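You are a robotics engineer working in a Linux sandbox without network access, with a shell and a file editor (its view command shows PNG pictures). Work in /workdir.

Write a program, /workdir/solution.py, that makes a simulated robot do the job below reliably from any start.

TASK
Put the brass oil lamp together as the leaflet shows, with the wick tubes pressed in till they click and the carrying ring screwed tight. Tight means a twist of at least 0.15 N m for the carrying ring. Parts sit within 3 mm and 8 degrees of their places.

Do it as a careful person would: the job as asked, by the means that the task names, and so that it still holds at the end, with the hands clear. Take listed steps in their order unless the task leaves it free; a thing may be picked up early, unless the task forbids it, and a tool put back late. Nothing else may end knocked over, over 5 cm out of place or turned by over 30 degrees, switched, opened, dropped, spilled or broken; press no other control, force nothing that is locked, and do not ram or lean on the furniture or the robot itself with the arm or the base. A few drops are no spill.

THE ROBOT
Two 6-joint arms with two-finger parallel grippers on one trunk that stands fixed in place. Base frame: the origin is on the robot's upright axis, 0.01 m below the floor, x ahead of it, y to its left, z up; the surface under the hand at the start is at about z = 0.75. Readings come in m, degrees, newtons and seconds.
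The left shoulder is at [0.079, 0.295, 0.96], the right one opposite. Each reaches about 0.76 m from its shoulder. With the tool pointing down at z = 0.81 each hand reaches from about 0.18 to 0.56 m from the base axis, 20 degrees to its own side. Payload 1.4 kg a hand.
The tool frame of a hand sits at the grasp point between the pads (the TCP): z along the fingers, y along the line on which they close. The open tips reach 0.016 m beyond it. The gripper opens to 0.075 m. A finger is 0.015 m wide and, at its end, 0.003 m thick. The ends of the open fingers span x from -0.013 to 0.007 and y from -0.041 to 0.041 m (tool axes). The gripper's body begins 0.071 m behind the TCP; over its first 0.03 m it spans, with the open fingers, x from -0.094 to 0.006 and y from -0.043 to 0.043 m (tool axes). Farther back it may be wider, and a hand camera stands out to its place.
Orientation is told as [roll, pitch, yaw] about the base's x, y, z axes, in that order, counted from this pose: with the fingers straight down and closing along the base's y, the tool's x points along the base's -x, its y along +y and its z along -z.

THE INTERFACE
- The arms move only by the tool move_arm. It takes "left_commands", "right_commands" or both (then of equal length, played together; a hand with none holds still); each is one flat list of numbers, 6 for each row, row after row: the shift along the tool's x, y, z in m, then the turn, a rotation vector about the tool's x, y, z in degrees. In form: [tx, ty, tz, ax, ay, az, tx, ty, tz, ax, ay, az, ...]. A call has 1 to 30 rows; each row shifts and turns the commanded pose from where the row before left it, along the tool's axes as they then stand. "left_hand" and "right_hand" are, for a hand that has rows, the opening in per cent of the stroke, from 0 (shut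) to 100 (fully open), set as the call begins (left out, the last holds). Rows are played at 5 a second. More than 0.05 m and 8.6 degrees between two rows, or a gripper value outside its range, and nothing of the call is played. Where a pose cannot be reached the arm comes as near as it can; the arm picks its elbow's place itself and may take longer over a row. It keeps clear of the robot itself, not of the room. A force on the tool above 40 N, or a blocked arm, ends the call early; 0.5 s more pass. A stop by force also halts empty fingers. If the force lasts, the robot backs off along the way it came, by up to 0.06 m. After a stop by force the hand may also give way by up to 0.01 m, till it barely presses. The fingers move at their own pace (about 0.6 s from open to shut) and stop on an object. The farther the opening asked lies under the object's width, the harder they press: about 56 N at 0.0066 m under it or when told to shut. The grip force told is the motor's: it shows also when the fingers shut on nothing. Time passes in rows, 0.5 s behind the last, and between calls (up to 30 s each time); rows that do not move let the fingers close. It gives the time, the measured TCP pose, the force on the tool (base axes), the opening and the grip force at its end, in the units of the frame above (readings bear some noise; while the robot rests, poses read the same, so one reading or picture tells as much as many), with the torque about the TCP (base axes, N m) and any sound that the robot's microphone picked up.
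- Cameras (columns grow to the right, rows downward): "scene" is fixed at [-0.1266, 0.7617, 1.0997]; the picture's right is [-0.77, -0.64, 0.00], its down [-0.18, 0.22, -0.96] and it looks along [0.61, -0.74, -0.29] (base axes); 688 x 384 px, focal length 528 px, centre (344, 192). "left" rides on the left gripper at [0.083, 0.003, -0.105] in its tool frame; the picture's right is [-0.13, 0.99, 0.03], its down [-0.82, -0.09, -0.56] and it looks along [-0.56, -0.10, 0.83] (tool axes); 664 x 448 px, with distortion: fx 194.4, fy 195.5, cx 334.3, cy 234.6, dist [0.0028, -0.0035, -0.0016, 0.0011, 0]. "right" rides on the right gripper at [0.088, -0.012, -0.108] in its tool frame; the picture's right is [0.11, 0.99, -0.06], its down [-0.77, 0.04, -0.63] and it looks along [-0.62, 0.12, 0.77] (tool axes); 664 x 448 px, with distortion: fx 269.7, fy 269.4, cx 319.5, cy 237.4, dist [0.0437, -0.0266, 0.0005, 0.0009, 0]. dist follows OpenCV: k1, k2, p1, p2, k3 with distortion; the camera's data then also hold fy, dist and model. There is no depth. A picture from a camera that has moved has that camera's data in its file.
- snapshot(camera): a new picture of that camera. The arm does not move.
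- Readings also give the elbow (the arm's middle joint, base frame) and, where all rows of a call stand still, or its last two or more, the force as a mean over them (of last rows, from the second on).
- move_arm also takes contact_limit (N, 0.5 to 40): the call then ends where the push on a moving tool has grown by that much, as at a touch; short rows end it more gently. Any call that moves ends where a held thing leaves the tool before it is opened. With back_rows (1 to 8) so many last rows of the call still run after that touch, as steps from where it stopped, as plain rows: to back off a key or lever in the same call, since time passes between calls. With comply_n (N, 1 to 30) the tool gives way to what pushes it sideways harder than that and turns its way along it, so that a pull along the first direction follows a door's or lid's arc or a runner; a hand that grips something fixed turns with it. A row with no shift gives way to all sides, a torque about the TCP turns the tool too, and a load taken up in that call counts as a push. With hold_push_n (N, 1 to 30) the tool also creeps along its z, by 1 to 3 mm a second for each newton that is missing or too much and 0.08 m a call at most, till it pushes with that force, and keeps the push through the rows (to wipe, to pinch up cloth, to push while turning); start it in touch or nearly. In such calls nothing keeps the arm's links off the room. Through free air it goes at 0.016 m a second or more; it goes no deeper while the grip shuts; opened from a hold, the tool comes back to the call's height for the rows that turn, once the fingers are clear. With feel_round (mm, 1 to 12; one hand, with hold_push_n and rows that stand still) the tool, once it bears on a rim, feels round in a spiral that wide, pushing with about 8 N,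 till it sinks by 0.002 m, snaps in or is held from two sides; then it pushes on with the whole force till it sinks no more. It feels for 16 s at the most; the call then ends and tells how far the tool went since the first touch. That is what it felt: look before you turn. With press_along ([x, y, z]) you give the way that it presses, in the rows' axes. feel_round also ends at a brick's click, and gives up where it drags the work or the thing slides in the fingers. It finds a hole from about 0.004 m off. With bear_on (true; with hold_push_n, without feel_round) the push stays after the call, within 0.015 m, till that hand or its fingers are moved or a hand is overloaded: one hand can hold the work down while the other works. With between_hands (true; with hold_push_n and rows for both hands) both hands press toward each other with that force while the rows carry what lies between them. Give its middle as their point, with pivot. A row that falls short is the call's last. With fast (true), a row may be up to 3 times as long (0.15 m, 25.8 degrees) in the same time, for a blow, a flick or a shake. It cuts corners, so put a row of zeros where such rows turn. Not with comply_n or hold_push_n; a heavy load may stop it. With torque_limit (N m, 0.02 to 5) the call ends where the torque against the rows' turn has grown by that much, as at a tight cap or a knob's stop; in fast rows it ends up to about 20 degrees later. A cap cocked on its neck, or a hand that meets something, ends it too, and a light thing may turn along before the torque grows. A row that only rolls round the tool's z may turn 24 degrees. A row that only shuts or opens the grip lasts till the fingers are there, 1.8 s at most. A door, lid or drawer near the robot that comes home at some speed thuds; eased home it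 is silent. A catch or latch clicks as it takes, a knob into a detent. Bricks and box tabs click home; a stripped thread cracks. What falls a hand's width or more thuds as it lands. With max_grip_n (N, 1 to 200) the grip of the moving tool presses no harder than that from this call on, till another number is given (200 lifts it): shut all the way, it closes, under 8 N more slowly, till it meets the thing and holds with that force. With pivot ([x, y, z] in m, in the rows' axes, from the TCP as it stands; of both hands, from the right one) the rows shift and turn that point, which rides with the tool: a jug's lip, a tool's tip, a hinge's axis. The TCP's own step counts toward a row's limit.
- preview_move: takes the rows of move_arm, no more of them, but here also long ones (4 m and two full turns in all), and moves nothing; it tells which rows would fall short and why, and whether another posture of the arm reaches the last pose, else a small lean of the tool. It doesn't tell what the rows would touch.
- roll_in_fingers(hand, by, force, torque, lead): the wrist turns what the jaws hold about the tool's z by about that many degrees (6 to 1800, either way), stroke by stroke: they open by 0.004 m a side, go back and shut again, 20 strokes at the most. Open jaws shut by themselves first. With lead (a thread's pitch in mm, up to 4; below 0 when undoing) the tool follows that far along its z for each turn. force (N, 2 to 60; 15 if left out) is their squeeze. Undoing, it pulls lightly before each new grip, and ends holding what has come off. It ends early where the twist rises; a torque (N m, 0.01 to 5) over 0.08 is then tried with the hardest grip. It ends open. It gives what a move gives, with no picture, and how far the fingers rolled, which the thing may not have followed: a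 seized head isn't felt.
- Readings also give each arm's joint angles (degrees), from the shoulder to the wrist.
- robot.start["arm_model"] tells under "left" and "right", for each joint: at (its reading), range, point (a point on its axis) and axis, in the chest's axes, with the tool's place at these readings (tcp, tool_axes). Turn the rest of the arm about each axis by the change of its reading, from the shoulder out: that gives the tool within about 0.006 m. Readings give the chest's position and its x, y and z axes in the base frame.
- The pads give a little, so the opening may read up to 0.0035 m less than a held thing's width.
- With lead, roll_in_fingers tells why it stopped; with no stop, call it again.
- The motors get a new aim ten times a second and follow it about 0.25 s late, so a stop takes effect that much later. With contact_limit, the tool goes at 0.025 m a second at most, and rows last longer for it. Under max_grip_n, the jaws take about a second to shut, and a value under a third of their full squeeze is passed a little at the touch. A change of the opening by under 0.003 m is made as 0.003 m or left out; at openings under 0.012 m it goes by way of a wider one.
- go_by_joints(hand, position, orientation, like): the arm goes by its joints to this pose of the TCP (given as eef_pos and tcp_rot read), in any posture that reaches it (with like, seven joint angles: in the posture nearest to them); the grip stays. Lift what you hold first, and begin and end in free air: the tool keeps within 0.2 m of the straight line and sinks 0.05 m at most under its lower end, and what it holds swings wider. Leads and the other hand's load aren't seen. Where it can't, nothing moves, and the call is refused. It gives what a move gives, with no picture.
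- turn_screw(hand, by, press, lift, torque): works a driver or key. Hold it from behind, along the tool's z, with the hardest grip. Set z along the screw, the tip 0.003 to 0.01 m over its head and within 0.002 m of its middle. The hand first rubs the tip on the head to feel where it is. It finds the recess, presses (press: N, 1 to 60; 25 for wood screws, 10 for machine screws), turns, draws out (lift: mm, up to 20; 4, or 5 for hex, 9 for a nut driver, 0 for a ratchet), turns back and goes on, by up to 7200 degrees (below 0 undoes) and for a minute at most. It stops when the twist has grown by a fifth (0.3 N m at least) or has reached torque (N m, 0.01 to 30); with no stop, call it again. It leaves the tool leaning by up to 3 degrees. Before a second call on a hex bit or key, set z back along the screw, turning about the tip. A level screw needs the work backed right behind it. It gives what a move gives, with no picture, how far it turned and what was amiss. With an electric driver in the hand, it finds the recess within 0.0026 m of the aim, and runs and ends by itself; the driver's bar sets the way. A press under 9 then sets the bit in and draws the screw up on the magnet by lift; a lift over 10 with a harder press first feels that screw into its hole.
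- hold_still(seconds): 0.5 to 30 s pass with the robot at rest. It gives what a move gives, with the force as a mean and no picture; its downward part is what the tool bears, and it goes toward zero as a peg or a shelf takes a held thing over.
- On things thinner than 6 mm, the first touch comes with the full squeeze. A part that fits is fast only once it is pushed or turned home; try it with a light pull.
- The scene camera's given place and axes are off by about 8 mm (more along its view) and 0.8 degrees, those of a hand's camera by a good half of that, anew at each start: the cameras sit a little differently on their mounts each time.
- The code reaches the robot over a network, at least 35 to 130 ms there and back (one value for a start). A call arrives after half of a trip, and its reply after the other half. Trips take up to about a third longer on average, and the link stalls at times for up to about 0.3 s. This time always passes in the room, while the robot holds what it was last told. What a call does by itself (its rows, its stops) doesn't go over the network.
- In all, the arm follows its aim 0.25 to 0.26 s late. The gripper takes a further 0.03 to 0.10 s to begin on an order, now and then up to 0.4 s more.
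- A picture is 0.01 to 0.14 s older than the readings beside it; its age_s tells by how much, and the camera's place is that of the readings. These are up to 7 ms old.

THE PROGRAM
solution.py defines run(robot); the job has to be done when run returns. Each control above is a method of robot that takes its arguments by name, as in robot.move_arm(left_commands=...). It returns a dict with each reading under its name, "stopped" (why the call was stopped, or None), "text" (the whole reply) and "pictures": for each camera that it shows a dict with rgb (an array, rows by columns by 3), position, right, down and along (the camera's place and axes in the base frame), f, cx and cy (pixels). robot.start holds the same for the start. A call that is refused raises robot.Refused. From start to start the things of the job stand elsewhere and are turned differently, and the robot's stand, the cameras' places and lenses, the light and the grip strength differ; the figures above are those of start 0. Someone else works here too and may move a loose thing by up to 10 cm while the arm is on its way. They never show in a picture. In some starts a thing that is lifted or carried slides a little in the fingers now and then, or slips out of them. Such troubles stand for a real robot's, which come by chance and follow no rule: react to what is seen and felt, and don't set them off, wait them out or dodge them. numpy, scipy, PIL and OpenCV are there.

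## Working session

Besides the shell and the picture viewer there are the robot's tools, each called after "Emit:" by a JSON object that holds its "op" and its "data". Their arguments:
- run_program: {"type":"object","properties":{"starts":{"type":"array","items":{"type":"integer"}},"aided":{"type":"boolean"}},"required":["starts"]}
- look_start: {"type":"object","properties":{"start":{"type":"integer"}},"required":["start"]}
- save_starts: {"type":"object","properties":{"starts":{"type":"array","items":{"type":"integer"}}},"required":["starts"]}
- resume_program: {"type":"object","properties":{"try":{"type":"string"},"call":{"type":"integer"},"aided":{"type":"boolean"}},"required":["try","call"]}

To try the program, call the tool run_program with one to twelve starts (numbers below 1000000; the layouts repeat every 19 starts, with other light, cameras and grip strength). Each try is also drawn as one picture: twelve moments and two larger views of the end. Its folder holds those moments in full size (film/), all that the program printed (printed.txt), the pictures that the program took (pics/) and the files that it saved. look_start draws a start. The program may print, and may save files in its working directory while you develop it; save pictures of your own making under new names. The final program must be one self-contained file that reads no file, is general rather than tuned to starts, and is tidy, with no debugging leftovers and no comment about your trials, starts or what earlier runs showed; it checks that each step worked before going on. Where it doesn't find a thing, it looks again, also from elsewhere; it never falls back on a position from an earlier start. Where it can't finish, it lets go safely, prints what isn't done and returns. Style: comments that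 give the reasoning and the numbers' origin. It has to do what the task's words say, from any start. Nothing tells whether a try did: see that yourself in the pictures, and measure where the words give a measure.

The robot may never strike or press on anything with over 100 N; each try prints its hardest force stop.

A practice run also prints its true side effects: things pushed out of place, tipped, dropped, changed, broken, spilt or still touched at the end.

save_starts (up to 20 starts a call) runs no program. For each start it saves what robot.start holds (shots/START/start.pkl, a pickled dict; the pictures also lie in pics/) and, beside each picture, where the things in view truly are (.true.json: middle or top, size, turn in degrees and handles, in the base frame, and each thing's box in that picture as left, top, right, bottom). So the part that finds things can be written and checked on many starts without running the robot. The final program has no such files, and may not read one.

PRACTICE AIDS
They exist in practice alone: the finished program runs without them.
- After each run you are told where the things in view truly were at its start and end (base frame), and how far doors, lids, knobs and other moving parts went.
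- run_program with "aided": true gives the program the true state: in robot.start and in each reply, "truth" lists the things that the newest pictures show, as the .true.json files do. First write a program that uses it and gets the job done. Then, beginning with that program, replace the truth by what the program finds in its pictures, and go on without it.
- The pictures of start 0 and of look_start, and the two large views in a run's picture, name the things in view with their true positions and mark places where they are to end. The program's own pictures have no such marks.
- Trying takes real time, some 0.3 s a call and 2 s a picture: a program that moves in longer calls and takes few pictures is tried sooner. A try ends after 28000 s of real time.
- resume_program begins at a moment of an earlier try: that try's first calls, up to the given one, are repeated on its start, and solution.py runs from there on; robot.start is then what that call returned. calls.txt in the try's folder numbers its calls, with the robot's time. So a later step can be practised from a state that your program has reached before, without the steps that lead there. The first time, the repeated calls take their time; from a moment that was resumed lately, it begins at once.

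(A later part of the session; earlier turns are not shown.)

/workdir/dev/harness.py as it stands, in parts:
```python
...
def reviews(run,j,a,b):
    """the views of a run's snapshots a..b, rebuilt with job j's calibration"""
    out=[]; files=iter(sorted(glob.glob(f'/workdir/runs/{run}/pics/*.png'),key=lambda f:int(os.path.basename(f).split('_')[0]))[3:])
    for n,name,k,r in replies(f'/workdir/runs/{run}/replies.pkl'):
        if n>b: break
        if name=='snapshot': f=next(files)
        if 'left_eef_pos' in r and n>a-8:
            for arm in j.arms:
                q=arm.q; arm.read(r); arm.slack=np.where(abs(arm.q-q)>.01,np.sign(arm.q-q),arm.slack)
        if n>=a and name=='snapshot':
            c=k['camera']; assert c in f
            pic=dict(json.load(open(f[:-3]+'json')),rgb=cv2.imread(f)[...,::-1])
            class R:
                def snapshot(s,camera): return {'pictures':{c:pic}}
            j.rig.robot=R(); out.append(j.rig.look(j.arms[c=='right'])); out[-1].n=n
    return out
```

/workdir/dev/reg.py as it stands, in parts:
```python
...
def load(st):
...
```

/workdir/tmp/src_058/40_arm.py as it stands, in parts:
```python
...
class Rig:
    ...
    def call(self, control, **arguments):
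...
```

View /workdir/tmp/sheet.png

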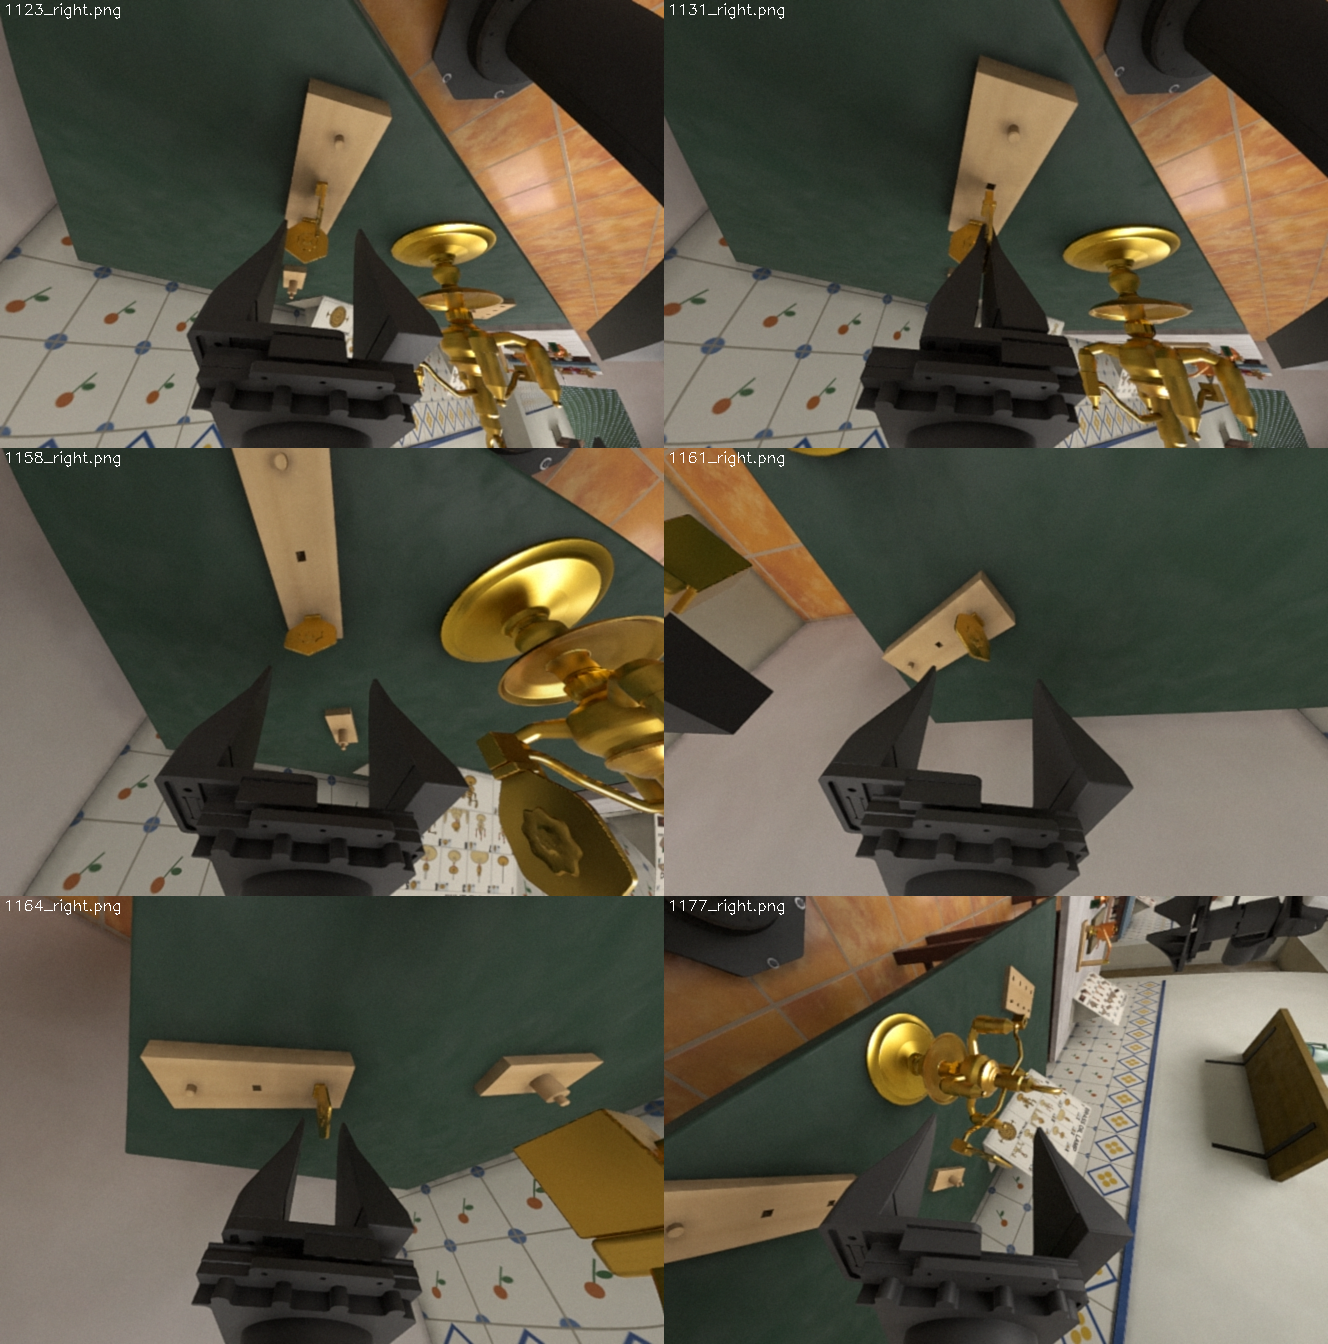

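```bash
cd /workdir && cat src/40_arm.py && sed -n 1,75p src/65_grips.py
```

```text
# ------------------------------------------------------------------ motion

class Arm(Kinematics):
    """One arm and its hand. Poses are true ones, joint angles are as read.

    A joint is a soft spring with dry friction: it slides only while its aim leads it by
    more than its lag, and sticks otherwise. So joints that are to move get that lead,
    and the others are aimed at where they stand, which leaves them still."""

    STIFFNESS = np.array([80, 80, 80, 10, 10, 10.0])                 # N m / rad
    LAG = np.array([.0075, .005, 0, .011, .0135, .0133])             # rad, unloaded
    LAG_BY_LOAD = np.array([0, .00235, .00325, .006, .010, 0])       # rad / N m
    SAG_BY_LOAD = np.array([0, -.0007, 0, 0, -.014, 0])              # rad / N m
    # Steps finer than a stick-slip jump are made by taps of one row. A tap moves a joint
    # by TAP_GAIN of what it has beyond the lag and TAP_FLOOR.
    TAP_FLOOR = np.array([.010, .016, .012, .011, .007, .006])
    TAP_GAIN = np.array([.4, .75, 1.0, .42, .4, .4])

    tried = ()                           # the poses at which the hand has been sent to take a part
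    table_colour, wood_hue = None, 0.55   # as its camera shows them; both are learnt from the survey

    def __init__(self, name, rig):
        super().__init__(name, rig.robot.start)
        self.rig = rig
        self.slack = np.zeros(6)
        self.tap_floor = np.array([self.TAP_FLOOR] * 2)
        self.aim = self.held = self.squeeze = None
        self.read(rig.robot.start)

    def read(self, reply):
        self.q = self.read_joints(reply)
        self.opening = reply[self.name + "_opening"]
        self.force = np.array(reply[self.name + "_ft_force"])
        self.twist = reply[self.name + "_torque"][2]
        if self.held:
            self.held.T = self.tool @ self.held.in_hand

    @property
    def tool(self):
        return self.true_pose(self.q, self.slack)

    @property
    def slipped(self):
        """Whether the held part is gone. Empty fingers read up to 1 mm, a shield 1.4 mm and more."""
        return self.held and self.opening < (0.0012 if self.held.kind == "shield" else 0.003)

    def friction(self, q):
        """The middle of each joint's sticking band (as a lead of the aim), and its half width."""
        torque, load = self.gravity(q), self.held.mass * self.load_per_kg(q) if self.held else 0
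        return self.SAG_BY_LOAD * torque - load / self.STIFFNESS, self.LAG + self.LAG_BY_LOAD * np.abs(torque + load)

    def load_per_kg(self, q):
        return -9.81 * self.jacobian(q, apply(self.held.in_hand, self.held.shape.middle))[2]

    def weigh(self, goal):
        """Corrects the held part's mass by how far the joints have sagged from where they were sent."""
        sag, usual = self.load_per_kg(self.q) / self.STIFFNESS, MASS[self.held.kind] * self.held.scale ** 3
        change = sag @ (self.q - self.joints_for(goal)) / (sag @ sag + (0.003 / (0.3 * usual)) ** 2)
        self.held.mass = np.clip(self.held.mass + change, 0.7 * usual, 1.3 * usual)

    def anchor(self):
        """Rows add up and their roundings with them; this sets the aim anew, to where the arm is."""
        aim = self.forward(self.q + self.friction(self.q)[0])
        angles = Rotation.from_matrix(aim[:3, :3] @ DOWN).as_euler("xyz", degrees=True)
        try:
            self.rig.call("go_by_joints", hand=self.name, position=aim[:3, 3].tolist(), orientation=angles.tolist())
            self.aim = aim
        except Failed:   # the old aim holds; after a stop, that is the measured pose
            self.aim = self.forward(self.q) if self.aim is None else self.aim

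    def play(self, aims, opening=None, **options):
        """Aims the joints at these angles, one row each. Tells whether a torque limit cut it short."""
        if self.aim is None:
            self.anchor()
        rows = []
        for q in aims:
            start, end = self.aim, self.forward(np.clip(q, self.low + 0.005, self.high - 0.005))
            step = step_between(start, end)
            count = int(max(norm(step[:3]) / 0.049, norm(step[3:]) / rad(8.5))) + 1
            for k in range(count):
                row = inv(self.aim) @ nudged(start, step * (k + 1) / count)
                rows.append(np.r_[row[:3, 3].round(4), deg(rotvec(row[:3, :3])).round(2)])
                self.aim = self.aim @ pose(rows[-1][:3], rot(rad(rows[-1][3:])))
        if opening is not None:
            options[self.name + "_hand"] = float(np.clip(100 * opening / STROKE, 0, 100))
        aim, self.aim = self.aim, None   # unknown, unless all rows are played
        for part in np.array_split(rows, -(-len(rows) // 30)):
            reply = self.rig.call("move_arm", **{self.name + "_commands": part.ravel().tolist()}, **options)
            if reply["stopped"] or "out of reach" in reply["text"]:
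                why = reply["stopped"] or "out of reach"
                if "torque grew" in why:
                    return True
                raise Failed(f"the {self.name} arm was stopped: {why}")
        self.aim = aim
        if self.slipped:
            raise Failed(f"the {self.held.kind} has slipped from the fingers")
        return False

    def follow(self, path, rest=1, lead=0, **options):
        """Takes the joints along a path, one row for each of its points. A lead makes them press meanwhile."""
        path = np.vstack([self.q, path])
        moves = np.ptp(path, axis=0) > 0.003   # less than that is under the least jump
        way, aims = np.zeros(6), []
        for before, q in zip(path, path[1:]):
            way = np.where(np.abs(q - before) > 1e-5, np.sign(q - before), way) * moves
            self.slack = np.clip(self.slack + (q - before) * moves / self.errors[3], -1, 1)
            middle, lag = self.friction(q)
            aims.append(np.where(moves, q, self.q) + middle + way * lag + lead)
        return self.play(aims + aims[-1:] * rest, **options)

    def close(self, squeeze, opening=0.0):
        """Closes the fingers, and waits till they stand."""
        self.squeeze = squeeze
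        for _ in range(5):
            before = self.opening
            self.follow([self.q], 2, opening=opening, max_grip_n=squeeze)
            if before - self.opening < MM:
                return

    def sweep(self, start, goal):
        """The path that is straight in the joints, in rows of 0.045 m and 8 degrees at most."""
        marks = [self.forward(start + (goal - start) * t) for t in np.linspace(0, 1, 5)]
        steps = np.array([step_between(a, b) for a, b in zip(marks, marks[1:])])
        count = int(4 * max(norm(steps[:, :3], axis=1).max() / 0.045, norm(steps[:, 3:], axis=1).max() / rad(8))) + 1
        shares = np.cumsum(np.r_[0.5, np.ones(count - 1), 0.5, 0.2])
        return start + np.outer(shares / shares[-1], goal - start)

    def line(self, goal, pace=0.012):
        """The joints' path for a straight move at about pace (m a row); None if out of reach."""
        start = self.true_pose(self.q)
        step = step_between(start, goal)
        count = int(max(norm(step[:3]), 0.2 * norm(step[3:])) / pace) + 2
        path = self.joints_for(nudged(start, np.outer(1 - np.linspace(1, 0, count + 1)[1:] ** 1.4, step)))
        return path if self.leeway(path).min() > rad(1) else None

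    def glide(self, goal, pace=0.012, **options):
        path = self.line(goal, pace)
        if path is None:
            raise Failed(f"a straight move is out of the {self.name} arm's reach")
        return self.follow(path, **options)

    def tap(self, steps):
        """Moves joints by a few thousandths of a radian, and learns how hard to tap them."""
        before, way = self.q, np.sign(steps)
        middle, lag = self.friction(before)
        at = (np.int32(way > 0), np.arange(6))
        wide = np.abs(steps) > 0.014
        rest = before + middle + wide * (steps + way * lag)
        extra = np.abs(steps) / self.TAP_GAIN
        self.play([before + middle, np.where(wide, rest, rest + way * (lag + self.tap_floor[at] + extra)), rest])
        moved = (self.q - before) * way
        lesson = np.where(moved < 4e-4, np.minimum(extra, 0.004), 0.35 * (extra - moved / self.TAP_GAIN))
        self.tap_floor[at] = np.clip(self.tap_floor[at] + lesson * np.abs(way) * ~wide,
                                     self.TAP_FLOOR - 0.02, self.TAP_FLOOR + 0.03)
        self.slack = np.clip(self.slack + way * np.maximum(moved, 0) / self.errors[3], -1, 1)

    def push(self, point, force):
        """Presses with a force (N) at a point of the tool that already bears on something, and eases
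        off. Each joint is led by just what its spring needs, so the push has no sideways part."""
        torque = self.jacobian(self.q + self.errors[0], point)[:3].T @ force
        middle, lag = self.friction(self.q)
        lead = torque / self.STIFFNESS + lag * np.tanh(torque / 2)
        self.play(self.q + middle + np.outer(np.r_[np.linspace(0.1, 1, 8), 1, 1, 1, np.linspace(0.8, 0, 5)], lead))

    def trim(self, point, goal, across, along=0.0015, tries=10):
        """Brings a point of the tool to a goal, within a level and an upright tolerance.

        The wrist's joints have the shortest levers and do what they can, the shoulder
        the rest. Tells whether it got there."""
        self.tap_floor += 0.5 * (self.TAP_FLOOR - self.tap_floor)   # the lessons hold nearby only
        weight = np.array([1, 1, (across / along) ** 2])
        for attempt in range(tries + 1):
            miss = goal - apply(self.tool, point)
            if norm(miss[:2]) <= across and abs(miss[2]) <= along:
                return True
            J = self.jacobian(self.q + self.errors[0], point)[:3]
            for joints in ((0, 0, 0, 1, 1, 0), (0, 1, 0, 1, 1, 0)):
                A = J * joints
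                steps = np.linalg.solve(A.T * weight @ A + 0.02 ** 2 * np.eye(6), A.T * weight @ miss)
                if weight @ (miss - J @ steps) ** 2 < (0.8 * across) ** 2:
                    break
            steps[np.abs(steps) * norm(J, axis=0) < 0.5 * min(across, along)] = 0
            if attempt == tries or not steps.any():
                return False
            self.tap(steps * min(1, 0.06 / np.abs(steps).max()))


class Rig:
    """The robot: both arms, their cameras and the microphone."""

    def __init__(self, robot):
        self.robot = robot
        self.arms = [Arm(name, self) for name in ("left", "right")]
        self.landmarks = None
        self.heard = set()

    def call(self, control, **arguments):
        try:
            reply = getattr(self.robot, control)(**arguments)
        except self.robot.Refused as refusal:
            raise Failed(f"{control} was refused: {refusal}") from refusal
        for arm in self.arms:
            arm.read(reply)
        self.heard.update(re.findall("[a-z]+", str(reply.get("heard") or "")))
        return reply

    def other(self, arm):
        return self.arms[arm is self.arms[0]]

    def look(self, arm):
        picture = self.robot.snapshot(camera=arm.name)["pictures"][arm.name]
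        view = View(picture, arm, arm.q, arm.slack, arm.opening)
        if self.landmarks:
            other = self.other(arm)
            view.hiders = hand_solids(other.tool, other.opening) + [(CAMERA, other.tool), (STAND, np.eye(4))]
            self.landmarks.locate(view)
            view.classify()
        return view
# ------------------------------------------------------------------- grips

ROUND, SIDES, FLAT, ENDS = X + Y, X, Y, Z   # the axes of a part along which fingers can close

# A place to hold a part by: its middle and width (mm), the kind of faces, how far beyond the TCP it
# is to lie (mm), the best lean of the fingers from the part's axis, the squeeze (N), a cost, and
# how far toward the fingers' slanted edge it is to lie (mm).
Hold = namedtuple("Hold", "spot width faces depth lean squeeze cost aside", defaults=[0, 0])
HOLDS = {
    "foot": [Hold((0, 0, 105), 7.7, ROUND, 0, 66, 56)],
    "baluster": [Hold((0, 0, 43), 27, ROUND, 8, 60, 30), Hold((0, 0, 43), 26, ROUND, 13, 60, 30, 3),
                 Hold((0, 0, 19), 34, ROUND, 10, 60, 30, 2)],
    "dish": [Hold((0, 0, 15), 20.8, ROUND, 11, 48, 30), Hold((0, 0, 17), 20.8, ROUND, 13, 48, 30, 3)],
    "ball": [Hold((0, 0, 11), 27.8, ROUND, 10, 44, 25), Hold((0, 0, 14), 27.8, ROUND, 14, 44, 25, 3)],
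    "font": [Hold((0, 0, 22), 56, ROUND, 8, 35, 40)],
    "tube": [Hold((0, 0, 15.5), 15.5, ROUND, 12, 76, 30), Hold((0, 0, 16), 32, ENDS, 12, 90, 15, 6)],
    "cap": [Hold((0, 0, 9), 15, ROUND, 12, 25, 15), Hold((0, 0, 11), 15, ROUND, 14, 25, 15, 3)],
    "lid": [Hold((0, 0, 17), 17.6, ROUND, 11, 30, 25), Hold((0, 0, 19), 17.6, ROUND, 13, 30, 25, 3),
            Hold((0, 0, 1.5), 47, ROUND, 10, 30, 40, 8)],
    "arm": [Hold((0, 0, 35), 19.6, ROUND, 9, 30, 40), Hold((0, 0, 40), 19.6, ROUND, 14, 20, 40, 2.5),
            Hold((ARM_END, 0, 10), 14, FLAT, 11, 45, 56, 8), Hold((-ARM_END, 0, 10), 14, FLAT, 11, 45, 56, 8)],
    "ring": [Hold((0, 0, 35), 6.4, FLAT, 4, 20, 25, 0, 6), Hold((0, 0, 9), 18, ROUND, 12, 65, 30, 5),
             Hold((0, 0, 35), 37.4, SIDES, 14, 45, 30, 8)],
    "shield": [Hold((0, 0, 50), 2.2, FLAT, 2, 25, 25, 0, 4), Hold((0, 0, 15), 18, SIDES, 13.5, 76, 40, 4, 5),
               Hold((0, 0, 45), 49.4, SIDES, 14, -40, 40, 4.9, -4)],
}

# Where a part is to go: its possible poses with their costs, and how far above them it is when it
# begins to go in. mouth is the height on the part of what goes in first, rod that of the rod's top.
# arm, if given, is the one that is to turn it there.
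Site = namedtuple("Site", "goals costs rise mouth rod arm", defaults=[0.0, 0.0, None])
# One way to do it: the tool's pose in the part's frame, and the number of the goal.
Grip = namedtuple("Grip", "arm hold tool goal cost")

LET_GO = 0.011   # how much the fingers open to let a part go


def opening_for(hold):
    return float(np.clip((hold.width + 16) * MM, 0.028, STROKE))


def grips_on(thing, hold, fine=False):
    """Poses of the tool in a part's frame, and what speaks against each."""
    along = azimuth(thing.T[:3, 0 if abs(thing.T[2, 2]) > 0.9 else 2])
    rolls = [0, -30, 30, -90, 90] + [-12, 12, -22, 22, -38, 38, -55, 55] * fine
    toward, lean, roll = grid(along + compass(24 + 24 * fine), rad(np.arange(-32, 81, 4 - 2.5 * fine)), rad(rolls)).T
    tools = inv(thing.T) @ hand_pose(thing.at(*hold.spot), toward, lean, roll) @ pose(MM * (X * hold.aside - Z * hold.depth))
    askew = np.arccos(np.clip(norm(tools[:, :3, 1] * hold.faces, axis=1), 0, 1))
    lean = np.arctan2(-tools[:, 2, 0], -tools[:, 2, 2])
    costs = hold.cost + askew / 0.08 + np.minimum(3, ((lean - rad(hold.lean)) / 0.35) ** 2)
    return tools[askew < 0.62], costs[askew < 0.62]


def squeezed(thing, hold, tool):
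    """A part's pose in the hand, once the fingers have centred it and turned its faces to theirs."""
    T = inv(tool)
    spot = apply(T, np.multiply(hold.spot, MM * thing.scale))
    return shifted(turned(T, swing(T[:3, :3] @ unit(tool[:3, 1] * hold.faces), Y), spot), -spot[1] * Y)


def comfort(space, tools, costs, opening, before, after, count):
    """Adds to costs that of bringing the tool to each pose from the like one in before, and on toward
    that in after; inf where it cannot be. Only so many of the most promising are looked at."""
    arm, total = space.arm, np.full(len(tools), np.inf)
    T = np.stack([tools, (3 * tools + before) / 4, before, after], 1)
    q = arm.inverse(T[:, :3]) - arm.errors[0]
    aloft = apply(tools, np.vstack([PALM.lumps[0], CAMERA.lumps[1]]))[..., 2].min(1) > space.floor
    rough = np.where(aloft & (arm.leeway(q).min(1) > -0.15), costs + strain(arm, q).max(1), np.inf)
    order = np.argsort(rough)[:min(count, np.isfinite(rough).sum())]
    for some in np.array_split(order, len(order) // 30 + 1):
        q = arm.joints_for(T[some], 3)
        within = arm.leeway(q[:, :3]).min(1) > 0.03
        some, q = some[within], np.where(np.isnan(q), q[:, :1], q)[within]
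        chancy = 2 * (arm.leeway(q[:, :3]).min(1) < 0.07)   # a grip never turns out quite as planned
        gaps = space.clearance(q, opening, 0.008)
```

```bash
cd /workdir && sed -n 1,175p src/72_mounting.py; sed -n 1,110p src/60_bench.py
```

```text
# ---------------------------------------------------------------- mounting

STACK = {"foot": 27.2, "baluster": 45, "dish": 19.5, "ball": 21.5, "font": 37.1, "lid": 21.5, "arm": 17.8}
# How deep (mm) a tube's plug goes into its spout, a cap over the wick, and a shield's tang into the arm.
PLUG, COLLAR_TOP, WICK, TANG, HUB_BOTTOM = 9.5, 19.4, 12.8, 13, 24.3
# The ring's thread: its pitch and the length that takes hold (m). The twist to end with (N m, beyond
# that of free turning) is the task's 0.15 and four times the noise of the reading.
PITCH, THREAD, TIGHT = 0.00125, 0.0095, 0.25
CLICKS = {"snap", "click"}


def held_freedom(arm, slide):
    """A held part can slide and turn between the pads, and a round hub can roll."""
    turn, play = slide / max(0.025, arm.held.shape.radius), np.zeros((7, 7))
    play[:6, :6] = np.kron(np.eye(2), arm.tool[:3, :3]) * (slide, 0.5 * MM, slide, 0.015, turn, 0.015)
    play[3:6, 6] = arm.held.T[:3, 2] * turn * (arm.held.kind in ("font", "arm"))
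    return play


class Mounting(Handling):
    """Brings held parts to their seats on the lamp, and makes them fast."""

    def __init__(self, rig):
        super().__init__(rig)
        self.main = None           # the arm that will turn the ring
        self.unconfirmed = set()   # parts that have not yet been seen in their seats
        self.unfastened = None     # a tube or the ring that is in its seat but not yet fast

    def seat(self, thing, goal):
        thing.T = goal @ pose(Z * THREAD * self.scale * (thing.kind == "ring"))
        self.lamp.append(thing)
        self.unconfirmed.add(thing)
        self.unfastened = thing if thing.kind in ("tube", "ring") else None

    def mounted(self, *kinds):
        return [part for part in self.lamp if part.kind in kinds]

    def site(self, kind):
        """Where the next part of this kind goes on the lamp as it now stands."""
        mm = MM * self.scale
        if kind == "tube":
            seats, rise = self.part("font").T @ spin(Z, compass(4)) @ pose((SPOUT * mm, 0, (SPOUT_TOP - PLUG) * mm)), PLUG
        elif kind == "cap":
            seats, rise = np.array([tube.T for tube in self.mounted("tube")]) @ pose(Z * COLLAR_TOP * mm), WICK
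        elif kind == "shield":
            seats = self.part("arm").T @ spin(Z, compass(2)) @ pose((ARM_END * mm, 0, (ARM_END_TOP - TANG) * mm))
            seats, rise = seats @ spin(Z, np.pi / 2), TANG
        else:
            return self.on_rod(kind)
        seats = np.array([T for T in seats if all(norm((T - part.T)[:3, 3]) > 0.02 for part in self.mounted(kind))])
        goals = (seats[:, None] @ spin(Z, compass(FOLD.get(kind, 24)))).reshape(-1, 4, 4)
        # Far seats come first, while nothing stands in the near ones; a fallen shield can only get to the near one.
        return Site(goals, (goals[:, 0, 3].max() - goals[:, 0, 3]) / (0.015 if kind == "shield" else 0.04), rise * mm)

    def on_rod(self, kind):
        mm, foot = MM * self.scale, self.part("foot")
        seat, mouth = sum(STACK.get(part.kind, 0) for part in self.lamp), HUB_BOTTOM * (kind == "arm")
        across = azimuth(foot.T[:3, 3] - self.main.root) + np.pi / 2
        turns, costs, arm = compass(24), 0, None
        if kind == "font":
            turns = across + np.pi / 4 + compass(4)
        elif kind == "arm":
            turns = azimuth(self.part("font").T[:3, 0]) + np.pi / 4
            turns = across + wrap(turns - across, np.pi / 2) + compass(2)
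        elif kind == "ring":   # best so that the first stroke, made before letting go, is a long one
            turns, costs = across - rad(35) + turns, 3 * (np.arange(24) % 12 > 0)
            fallen = any(part.kind == "ring" and part.T[2, 2] < 0.9 for part in self.parts)
            arm = None if fallen else self.main   # a fallen one is just put on, and then taken anew
        goals = foot.T @ pose(Z * (seat - mouth) * mm) @ spin(Z, turns - azimuth(foot.T[:3, 0]))
        return Site(goals, costs, (ROD_TOP - seat) * mm, mouth * mm, (ROD_TOP - seat + mouth) * mm, arm)

    def watch(self, arm, point, lowest):
        """Brings the other hand's camera to where it will see a point once this hand has come down
        to it, and is clear of this arm all the way to its lowest posture."""
        hiders = [(part.body, part.T) for part in self.lamp if part.body.depth(apply(inv(part.T), point)) < -3 * MM]
        for drop in (0, 0.016):
            tool = shifted(arm.tool, -drop * Z)
            hiders += hand_solids(tool, arm.opening) + [(CAMERA, tool)]
        hiders.append((arm.held.body, shifted(arm.held.T, -0.008 * Z)))
        space = self.space(self.rig.other(arm), other=np.linspace(arm.q, lowest, 4))
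        views = [self.look(arm)]
        if not any(self.face(space, point, distance, views, hiders, (50, 100)) for distance in (0.19, 0.26)):
            raise Failed("no place to watch from")

    def lamp_freedom(self, focus):
        """The lamp may seem shifted a little, and what is on the rod may have turned about it."""
        play = freedom(0.0015, 0.001)
        play[:6, 5] = 0.02 * np.r_[np.cross(Z, focus - self.lamp[0].T[:3, 3]), Z]
        return play

    def measure(self, arm, start, focus):
        """Fits the held part and the lamp in both hands' pictures."""
        views = [self.look(a) for a in (arm, self.rig.other(arm))]
        dump((views, arm, self.lamp, self.parts, focus, start), 'm_%s' % arm.held.kind)
        before = arm.held.T, self.lamp[0].T   #dev
        lamp = self.fit_held(arm, views, start, focus)
        held = self.held_outlines   #dev
        log('measure', (step_between(before[0], arm.held.T) / MM).round(1), 'lamp', (step_between(before[1], self.lamp[0].T) / MM).round(1)[[0, 1, 2, 5]],
            np.round([likeness([o]) for o in held], 2), np.round([distinctness(held), distinctness(lamp)], 2))
        show([o.view for o in held], [arm.held] + self.lamp, centre=focus, half=.033)
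        del self.held_outlines   #dev
        if self.lamp[0] in self.doubted or distinctness(lamp) < 0.2:
            raise Failed("the lamp is not where it was")

    def fit_held(self, arm, views, start, focus):
        """Returns the outlines of the lamp."""
        thing = arm.held
        for sought in (False, True):
            groups = [([thing], held_freedom(arm, start)), (self.lamp, self.lamp_freedom(focus))]
            (held, _), (lamp, _) = fit(views, groups, self.parts, max(0.002, 1.5 * start), focus)
            if sought or min(likeness([outline]) for outline in held) > (0.5 if start > MM else 0.15):
                thing.in_hand = inv(arm.tool) @ thing.T
                self.held_outlines = held   #dev
                return lamp
            self.seek_in_hand(arm, held)
            start = MM

    def seek_in_hand(self, arm, outlines):
        """Finds a held part that has slid or turned farther between the pads than a fit can follow.
        A slide along one camera's line of sight shows in the other only, so both count alike."""
        thing, views = arm.held, [outline.view for outline in outlines]
        others = [part for part in self.parts if part is not thing]

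        def tried(T):
            guess = Thing(thing.kind, T, thing.scale)
            found = fit(views, [([guess], held_freedom(arm, 0.002))], others, 0.003)[0][0]
            wick = thing.kind == "tube" and whiteness(views, guess.at(0, 0, 30.5))
            match = np.mean([likeness([outline]) + 1.5 / (len(outline.support) + 5) for outline in found])   # 0.3 if hidden
            far = 3 * norm(guess.middle - thing.middle) + 0.25 * norm(step_between(thing.T, guess.T)[3:])
            return match + 0.15 * wick - far, guess.T

        steps = grid(np.linspace(-0.012, 0.012, 13), [0], np.linspace(-0.012, 0.012, 13), np.linspace(-0.6, 0.6, 13))
        poses = arm.tool @ pose(steps[:, :3] + 0.01 * Z) @ spin(Y, steps[:, 3]) @ pose(-0.01 * Z) @ thing.in_hand
        cores = apply(poses @ inv(thing.T), thing.core)
        merit = sum(brassiness(view, cores) - 0.5 * brassiness(view, apply(poses, picked(thing.shape.layer(6 * MM), 80)))
                    for view in views)
        guesses = list(shifted(thing.T, np.outer([-9, -6, -3, 3, 6, 9], MM * unit(thing.middle - views[0].place))))
        for _ in range(10):
            guesses.append(poses[merit.argmax()])
            merit[norm(cores - cores[merit.argmax()], axis=2).max(1) < 0.004] = -9
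        (old, near), (new, far) = tried(thing.T), max(map(tried, guesses), key=lambda pair: pair[0])
        if new > old + 0.07: log('  sought in hand', round(old, 2), round(new, 2), (step_between(thing.T, far) / MM).round())   #dev
        thing.T = far if new > old + 0.07 else near

    def insert(self, arm, goal):
        """Brings the held part into that goal of its site, or as far down the rod as the hand can go with it."""
        thing, site = arm.held, self.site(arm.held.kind)
        rise, mouth = site.rise, site.mouth

        def at(height):
            return self.site(thing.kind).goals[goal] @ pose(Z * height)

        self.park(self.rig.other(arm))
        above = at(rise + 0.02) @ inv(thing.in_hand)
        self.reach(arm, above)
        arm.weigh(above)
        log('mass', thing.mass)
        entry = apply(at(rise), Z * mouth)
        drop = THREAD - 0.002 if thing.kind == "ring" else max(0, site.rod - headroom(thing.in_hand))
        self.watch(arm, entry, arm.joints_for(at(drop) @ inv(thing.in_hand)))
        self.measure(arm, 0.002, entry + 0.01 * Z)
        for attempt in range(7):
            arm.glide(at(rise + 0.004) @ inv(thing.in_hand), 0.005)
            self.measure(arm, 0.001, entry)
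            # Repeated misses mean that the pictures mislead; the aim then wanders round by the golden angle.
            aim = apply(at(rise), Z * mouth) + (attempt > 1) * (0.5 + 0.1 * attempt) * MM * heading(2.4 * attempt)
            # The last bit is left to the shoulder alone, so that no other joint slips.
            point = apply(thing.in_hand, Z * mouth)
            way = arm.jacobian(arm.q, point)[:3, 1]
            arm.trim(point, aim + 0.003 * way / way[2], 0.4 * MM, tries=6)
            log('trimmed', (step_between(at(rise), thing.T) / MM).round(1))
            for _ in range(2):   # on the rim, it seems to be up to 3 mm deep; in doubt, a second push tells
                arm.follow(arm.q + np.outer(np.linspace(0, 0.012, 6)[1:] / -way[2], np.eye(6)[1]))
                log('entered', (step_between(at(rise), thing.T) / MM).round(1), arm.force)
                self.measure(arm, 0.001, entry)
# ------------------------------------------------------------------- bench

# Postures (degrees) that turn every joint widely while the camera sweeps the table from high up.
SURVEY = rad([(-22, -21, 106, 81, 73, 3), (-26, 35, 51, 65, 64, -72), (-11, 33, 54, 78, 95, -74),
              (29, 38, 51, 84, 123, -62), (41, 30, 50, 78, 89, -57), (15, 19, 84, 76, 124, -80),
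              (-8, -9, 122, 14, 113, -93), (27, 7, 97, 62, 133, -46), (59, -1, 116, 23, 136, -60),
              (65, -25, 110, 81, 123, 52), (33, 31, 57, 71, 72, 88), (48, 19, 74, 83, 124, 92),
              (9, -3, 110, 24, 62, 96), (-2, -8, 119, 45, 48, 79), (-34, 21, 76, 83, 55, 37)])
SIGHT = unit([-0.36, 0, 0.93])   # in tool axes: the middle of what the fingers leave free of the picture


def strain(arm, q):
    """How much postures are to be avoided: near a joint's end, a straight or folded elbow, a leaning
    back, and a hand turned so far sideways that two axes nearly meet and the calibration holds badly."""
    q = np.nan_to_num(q)
    spare = np.stack([arm.leeway(q) - 0.2, q[..., 2] - rad(50), rad(135) - q[..., 2], q[..., 1] + rad(25),
                      rad(70) - np.abs(q[..., 4] - np.pi / 2)], -1)
    return (np.minimum(spare, 0) ** 2).sum(-1) / 0.2 ** 2


def viewing_distance(radius):
    """From this far, a thing fits into the picture between the open fingers."""
    return 0.155 + 1.3 * min(radius, 0.07)


class Bench:
    """What is known of the table and the parts on it, and the looking that keeps it true."""

    def __init__(self, rig):
        self.rig, self.arms = rig, rig.arms
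        self.parts, self.lamp, self.doubted = [], [], []
        self.table, self.scale = None, 0.98

    def survey(self):
        views = []
        for arm in self.arms:
            raised = arm.q - np.eye(6)[1] * max(0.02, 1.02 - arm.tool[2, 3]) / 0.25   # over the rod, by the shoulder
            arm.follow(np.vstack([arm.sweep(arm.q, raised), arm.sweep(raised, PARK)]))
        for arm in self.arms:
            for q in [*SURVEY, PARK]:
                arm.follow(arm.sweep(arm.q, q), rest=3)
                views.append(self.rig.look(arm))
        self.rig.landmarks = Landmarks(views, True)
        dump(views, 'survey')
        checkpoint(self, 'cal')
        return views

    def level(self, views):
        """Tilts the frame so that the parts that rest on the table are equally high."""
        bases = np.array([[*part.middle[:2], part.lowest] for part in self.parts if part.kind not in ("shield", "ring")])
        centre, weight = np.median(bases, 0), np.ones(len(bases))
        A, heights = np.c_[(bases - centre)[:, :2], weight], bases[:, 2] - centre[2]
        for width in (4, 3, 2, 1, 1):
            plane = np.linalg.solve(A.T * weight @ A + np.diag([0.01, 0.01, 0]), A.T * weight @ heights)
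            weight = 1 / (1 + ((A @ plane - heights) / (width * MM)) ** 2) ** 2
        log('level', deg(plane[:2]), ((A @ plane - heights) / MM).round(1))
        level = turned(np.eye(4), swing(unit(np.r_[-plane[:2], 1]), Z), centre)
        for arm in self.arms:
            arm.level = level @ arm.level
        for view in views:
            view.T = level @ view.T
        for part in self.parts:
            part.T = shifted(part.T, apply(level, part.T[:3, 3]) - part.T[:3, 3])
        self.rig.landmarks.points = apply(level, self.rig.landmarks.points)
        self.table.z = centre[2] + plane[2]

    def part(self, kind):
        for part in self.parts:
            if part.kind == kind:
                return part
        raise Failed(f"no {kind} is to be found")

    def loose(self):
        return [part for part in self.parts if part not in self.lamp + [arm.held for arm in self.arms]]

    def space(self, arm, without=(), other=None, extra=()):
        """An arm's room as it is; or without some parts, with the other arm in other postures, with extra things."""
        points = [self.table.points, OFF_LIMITS]
        points += [part.surface for part in (*self.parts, *extra) if part not in (arm.held, *without)]
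        load = None if arm.held in (None, *without) else thinned(apply(arm.held.in_hand, arm.held.shape.surface), 0.008)
        return Space(arm, np.vstack(points), self.table.z, load, self.rig.other(arm).q if other is None else other)

    def travel(self, arm, q, opening=None):
        """If there is no other way, a held part may brush what is near it."""
        for without in ([], [arm.held]):
            space = self.space(arm, without)
            if np.isfinite(q).all() and any(space.travel(q, opening, scatter) for scatter in (0, 0.15, 0.3, 0.08, 0.5)):
                return
        raise Failed(f"no free way for the {arm.name} arm")

    def park(self, arm):
        """Takes an arm out of the way. A held part waits just over where it was taken, with not far to fall."""
        q = arm.held.lifted if arm.held else PARK
        if norm(arm.q - q) > 0.1:
            self.travel(arm, q)

    def viewpoints(self, arm, point, distance, views, hiders, slant):
        """Postures from which to look at a point: first those that add most to the other views
        and whose slant from straight above it lies in the given range (degrees)."""
        toward, lean, roll, far = grid(compass(18), rad(range(-15, 76, 15)), rad(range(-100, 101, 50)), (1, 1.2, 1.5)).T
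        eye = arm.camera_mount()[:3, 3]
        T = hand_pose(point, toward, lean, roll) @ pose(-eye - np.outer(far * distance, SIGHT))
        T = T[arm.leeway(arm.inverse(T)) > -0.1]
        q, eyes = arm.joints_for(T, 3), apply(T, eye)

        def knowledge(places):
            rays = (places - point) / distance
            square = (rays ** 2).sum(-1)[..., None, None]
            return (np.eye(3) - rays[..., None] * rays[..., None, :] / square) / square
        known = sum((knowledge(view.place) for view in views), 0.03 * np.eye(3))
```

View /workdir/runs/058_start112/film.png

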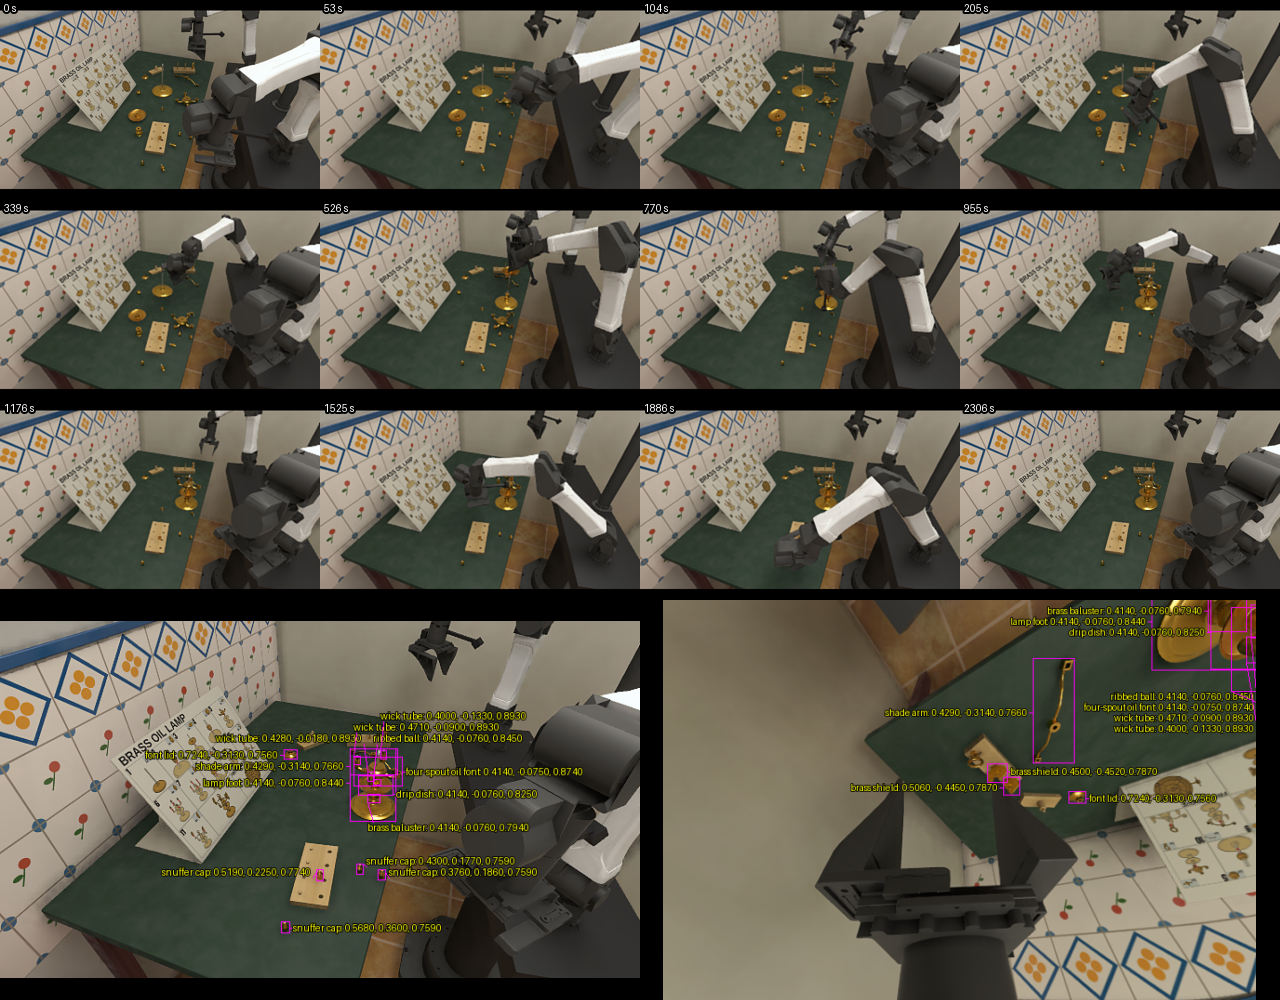

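```bash
cd /workdir && awk '$2>800 && $2<990' runs/058_start112/calls.txt | sed 's/ s / /g; s/move_arm/m/; s/snapshot/S/; s/go_by_joints/J/' | tr '\n' ';' | cut -c1-3500; echo; cat src/45_space.py; sed -n 1,75p src/53_table.py
```

```text
453 800.1 J;454 804.2 m;455 805.2 J;456 808.6 m;457 808.7 S;458 809.9 J;459 814.9 m;460 815.1 S;461 817.4 J;462 823.2 m;463 823.4 S;464 825.3 m;465 826.6 m;466 827.8 m;467 829.0 m;468 831.0 m;469 832.2 J;470 834.6 m;471 835.4 J;472 836.8 m;473 837.8 J;474 841.5 m;475 842.4 J;476 845.4 m;477 845.6 S;478 846.6 J;479 850.0 m;480 850.1 S;481 851.2 J;482 854.0 m;483 854.1 S;484 855.1 J;485 858.2 m;486 858.3 S;487 860.0 J;488 864.1 m;489 865.0 J;490 868.3 m;491 868.4 S;492 869.4 J;493 873.1 m;494 873.2 S;495 874.2 J;496 876.6 m;497 876.8 S;498 877.8 J;499 882.2 m;500 882.4 S;501 883.4 J;502 887.1 m;503 887.2 S;504 888.3 J;505 890.6 m;506 890.7 S;507 891.8 J;508 896.6 m;509 896.7 S;510 897.8 J;511 900.6 m;512 900.7 S;513 901.8 J;514 904.6 m;515 904.8 S;516 905.8 J;517 908.3 m;518 908.4 S;519 909.5 J;520 915.2 m;521 915.3 S;522 916.3 J;523 919.0 m;524 919.1 S;525 920.1 J;526 921.7 m;527 921.9 S;528 922.9 J;529 925.5 m;530 925.7 S;531 926.7 J;532 929.9 m;533 930.1 S;534 931.3 J;535 935.6 m;536 936.5 J;537 941.2 m;538 941.3 S;539 942.6 J;540 946.5 m;541 950.4 m;542 950.5 S;543 951.5 J;544 954.8 m;545 954.9 S;546 956.0 J;547 959.2 m;548 959.3 S;549 960.4 J;550 966.1 m;551 967.0 J;552 970.7 m;553 970.8 S;554 971.9 J;555 976.1 m;556 976.2 S;557 977.3 J;558 981.2 m;559 981.3 S;560 982.4 J;561 985.4 m;562 985.5 S;563 988.0 J;

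# ---------------------------------------------------------------- planning

class Space:
    """The room that one arm has, with its present load, among points and over the table."""

    ROOMY = 0.025   # kept in travel: a moving arm cuts corners by up to 15 mm
    APART = 0.018   # the robot stops an arm that comes within about 0.03 m of the other

    def __init__(self, arm, points, floor, load, other_postures):
        self.arm, self.floor = arm, floor
        self.tree = cKDTree(points, balanced_tree=False)
        self.load = np.zeros((0, 4)) if load is None else np.c_[load, np.full(len(load), MM)]
        other = arm.rig.other(arm)
        centres, radii = other.balls(other_postures, hand_balls(other.opening))
        shell = unit(np.delete(grid(*[(-1, 0, 1)] * 3), 13, 0))
        self.other = cKDTree((centres[..., None, :] + radii[:, None, None] * shell).reshape(-1, 3))

    def distance(self, points, limit):
        return np.minimum(self.tree.query(points, distance_upper_bound=limit)[0],
                          self.other.query(points, distance_upper_bound=limit + self.APART)[0] - self.APART)

    def clearance(self, q, opening=None, enough=ROOMY):
        """The least gap at each of these postures; gaps over enough are not told apart. In travel,
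        height counts for a third, which keeps the hand over any part that is not yet known."""
        hand = np.vstack([hand_balls(self.arm.opening if opening is None else opening), self.load])
        centres, radii = self.arm.balls(q, hand)
        gaps = np.empty(centres.shape[:-1])
        for kind in (radii < 0.008, radii >= 0.008):
            gaps[..., kind] = self.distance(centres[..., kind, :], radii[kind].max() + enough)
        height = (centres[..., 2] - radii - self.floor) / (3 if enough == self.ROOMY else 1)
        return np.minimum(np.minimum(gaps - radii, height).min(-1), enough)

    def passable(self, start, goal, opening):
        """Whether a sweep is free. Where an end is tight, the gap has to grow away from it."""
        count = 2 * len(self.arm.sweep(start, goal)) + 1
        shares = (1 - np.cos(np.linspace(0, np.pi, count))) / 2
        path = start + np.outer(shares, goal - start)
        if self.clearance(path[count // 6::count // 3], opening, 0.002).min() <= 0:
            return False
        gaps, way = self.clearance(path, opening), 0.015 * (count - 5) * shares
        ends, ways = gaps[[[0], [-1]]], np.array([way, way[::-1]])
        wanted = np.minimum(ends + 0.4 * ways, np.maximum(ends, 0.004) + 0.12 * ways).min(0)
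        return np.all(gaps >= np.minimum(0.8 * self.ROOMY, wanted - 0.2 * np.abs(wanted)))

    def stopovers(self, goal, opening, scatter):
        """Free postures that a route may lead through: raised ones, and some scattered round its ends."""
        start = self.arm.q
        lifts = [(0, -a, b, a - b - c, 0, 0) for a, b, c in
                 ((.12, 0, 0), (.25, -.05, 0), (.3, .3, 0), (.4, -.2, .3), (.7, .3, .1), (.7, -.1, .5), (0, -.4, .3))]
        nodes = [start + share * (goal - start) + lift for share in (0, 0.5, 1) for lift in lifts]
        nodes += [end + scatter * np.random.randn(6) for end in (start, goal) for _ in range(60) if scatter]
        nodes = np.clip(nodes, np.maximum(self.arm.low + 0.03, [-9, -0.6, 0.5, -9, -9, -9]), self.arm.high - 0.03)
        return nodes[self.clearance(nodes, opening) >= 0.8 * self.ROOMY]

    def route(self, goal, opening, scatter):
        """The postures through which to sweep to a goal; None if it is blocked."""
        nodes = np.vstack([self.arm.q, goal, self.stopovers(goal, opening, scatter), PARK])
        lengths = norm((nodes[:, None] - nodes) * JOINT_COST, axis=2) + 0.05
        free = set()
        for _ in range(3 * len(nodes)):
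            total, before = sparse.csgraph.dijkstra(lengths, indices=0, return_predecessors=True)
            if np.isinf(total[1]):
                break
            chain = [1]
            while chain[0]:
                chain.insert(0, before[chain[0]])
            for a, b in zip(chain, chain[1:]):
                if (a, b) not in free and not self.passable(nodes[a], nodes[b], opening):
                    lengths[a, b] = np.inf
                    break
                free.add((a, b))
            else:
                return nodes[chain]
        return None

    def paced(self, path, opening):
        """Spreads a path over more rows where it is tight, since a slow arm keeps to it better."""
        fine = np.linspace(np.vstack([self.arm.q, path[:-1]]), path, 5, axis=1)[:, 1:].reshape(-1, 6)
        rows = np.cumsum(0.2 * self.ROOMY / np.clip(self.clearance(fine, opening), 0.2 * self.ROOMY, 0.8 * self.ROOMY))
        marks = np.linspace(0, rows[-1], round(rows[-1]) + 1)[1:]
        return np.transpose([np.interp(marks, rows, joint) for joint in fine.T])

    def travel(self, goal, opening=None, scatter=0):
        """Goes to a posture, and sets the fingers at whichever end has more room for them.
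        Tells whether there was a way."""
        arm = self.arm
        under_way = max(opening or arm.opening, arm.opening,
                        key=lambda width: self.clearance(np.array([arm.q, goal]), width).min().round(3))
        stops = self.route(goal, under_way, scatter)
        if stops is None:
            return False
        path = self.paced(np.vstack([arm.sweep(a, b) for a, b in zip(stops, stops[1:])]), under_way)
        waiting = [arm.q] * 3 * int(under_way < arm.opening - 0.005 and self.clearance(arm.q) < 0.8 * self.ROOMY)
        arm.anchor()
        arm.follow(np.vstack(waiting + [path]), 2, opening=opening if opening == under_way else None)
        if opening and abs(opening - under_way) > 0.002:
            arm.follow([arm.q], 1, opening=opening)
        return True
# ------------------------------------------------------------------- table

def learn_table_colours(views):
    """Each camera's colour of the table, which fills most of the space before the robot."""
    spots = grid(np.arange(0.36, 0.56, 0.01), np.arange(-0.45, 0.45, 0.01), [0.75])
    for arm in {view.arm for view in views}:
        arm.table_colour = np.median(np.vstack([view.colours_at(spots) for view in views if view.arm is arm]), 0)
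    for view in views:
        view.classify()


def learn_wood_hues(views, table):
    """How yellow, for its redness, wood is in each camera; that shifts with the table's own colour.
    The wooden holders make up about the least yellow third of what is reddish on the table."""
    spots = table.spots[((table.heights > 0.008) & (table.margin > 0.01)).ravel()]
    spots = np.c_[spots, np.full(len(spots), table.z + 0.012)]
    for arm in {view.arm for view in views}:
        red, yellow, _ = np.hstack([view.hues(view.colours_at(spots)) for view in views if view.arm is arm])
        hue = float(np.percentile((yellow[red > 0.25] + 0.05) / red[red > 0.25], 17))   # 0.05 for the grain
        arm.wood_hue = max(0.15, min(hue, 0.25 + hue / 2))   # very yellow wood leaves less room for brass
    for view in views:
        view.classify()


class Table:
    """The table top, and how high anything other than the lamp's parts stands on it."""

    CELL = 0.005
    XS, YS = np.arange(0.1, 0.95, CELL), np.arange(-0.85, 0.85, CELL)   # as far as the arms reach
    TALL = 0.1

    def __init__(self, views):
        masks = {view: np.dstack([view.bare, np.uint8(~view.own_hand(6))]) for view in views}
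        self.spots = grid(self.XS, self.YS)
        # At the top's height the views agree best on where its edges are (things on it add 5 mm).
        heights = np.arange(0.71, 0.781, 0.005)
        votes = [self.votes(masks, np.c_[self.spots[::7], np.full(len(self.spots[::7]), z)]) for z in heights]
        self.z = heights[np.argmin([np.sum(bare * (seen - bare) / (seen + 1)) for bare, seen in votes])] - 0.005
        self.carve(masks)

    @staticmethod
    def votes(masks, points):
        """How many views show bare table at each point, and how many show the point at all."""
        bare, seen = np.zeros((2, len(points)))
        for view, mask in masks.items():
            pixels = view.project(points)
            inside = view.inside(pixels)
            value, free = sample(mask, pixels[inside]).T
            bare[inside] += free * value / 255
            seen[inside] += free
        return bare, seen

    def carve(self, masks):
        """A spot is taken up from the table to the height at which the table shows behind it."""
        heights, taken = np.zeros(len(self.spots)), np.arange(len(self.spots))
        for height in np.arange(0.002, self.TALL + 0.004, 0.004):
            bare, seen = self.votes(masks, np.c_[self.spots[taken], np.full(len(taken), self.z + height)])
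            taken = taken[bare < 0.6 + 0.1 * seen]
            heights[taken] = height + 0.002
        heights = heights.reshape(len(self.XS), -1)
        labels, _ = ndimage.label(ndimage.binary_opening(heights == 0, iterations=3))
        bare = np.argwhere(labels == np.argmax(np.bincount(labels[labels > 0])))
        corners = cv2.boxPoints(cv2.minAreaRect(np.float32(bare[:, ::-1])))
        top = cv2.fillConvexPoly(np.zeros(heights.shape, np.uint8), np.int32(corners.round()), 1)
        top = ndimage.binary_erosion(top, iterations=1)
        tall = ndimage.binary_opening(heights >= self.TALL, iterations=3) | ~top
        self.margin = ndimage.distance_transform_edt(~tall) * self.CELL
        # The only tall thing on the table is the leaflet, which leans back by 30 degrees.
        heights[tall] = np.minimum(0.28, 0.02 + 2 * ndimage.distance_transform_edt(tall) * self.CELL)[tall]
        # Beyond the far and side edges there may be walls; between table and robot there is air.
        near = np.vstack([corners, [(self.cell((0, y))[1], 0) for y in (-0.6, 0.6)]])
        room = cv2.fillConvexPoly(np.zeros(heights.shape, np.uint8), cv2.convexHull(np.int32(near)), 1)
        heights[~top] = np.where(ndimage.binary_dilation(room, iterations=2), 0, 0.2)[~top]
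        heights[top & ~tall & ~ndimage.binary_erosion(top, iterations=4)] = 0   # the edge's own blur
        # The table never shows behind the middle of something wide: that is a board, 22 mm high with its pegs.
```

```bash
cd /workdir && cat > dev/sheet.py <<'EOF'
"""sheet.py run call... : the pictures taken at these (snapshot) calls, side by side"""
import sys,cv2,glob,json,numpy as np
run='/workdir/runs/'+sys.argv[1]
al=sorted(glob.glob(run+'/pics/*.png'),key=lambda f:int(f.split('/')[-1].split('_')[0]))[3:]
snaps=[int(l.split()[0]) for l in open(run+'/calls.txt') if l.split()[3]=='snapshot']
ims=[]
for c in sys.argv[2:]:
    f=al[snaps.index(int(c))]; i=cv2.imread(f); print(c,f,json.load(open(f[:-3]+'json'))['position'])
    cv2.putText(i,c+' '+f.split('/')[-1],(3,14),0,.5,(255,255,255)); ims.append(i)
if len(ims)%2: ims.append(ims[0]*0)
cv2.imwrite('/workdir/tmp/sheet.png',np.vstack([np.hstack(ims[k:k+2]) for k in range(0,len(ims),2)]))
EOF
python dev/sheet.py 058_start112 457 460 463 477
```

```text
457 /workdir/runs/058_start112/pics/506_left.png [0.3593, 0.2781, 0.8979]
460 /workdir/runs/058_start112/pics/510_left.png [0.4682, 0.1376, 0.8893]
463 /workdir/runs/058_start112/pics/513_left.png [0.3995, 0.2612, 0.9215]
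477 /workdir/runs/058_start112/pics/527_right.png [0.2832, -0.2184, 1.0563]
```

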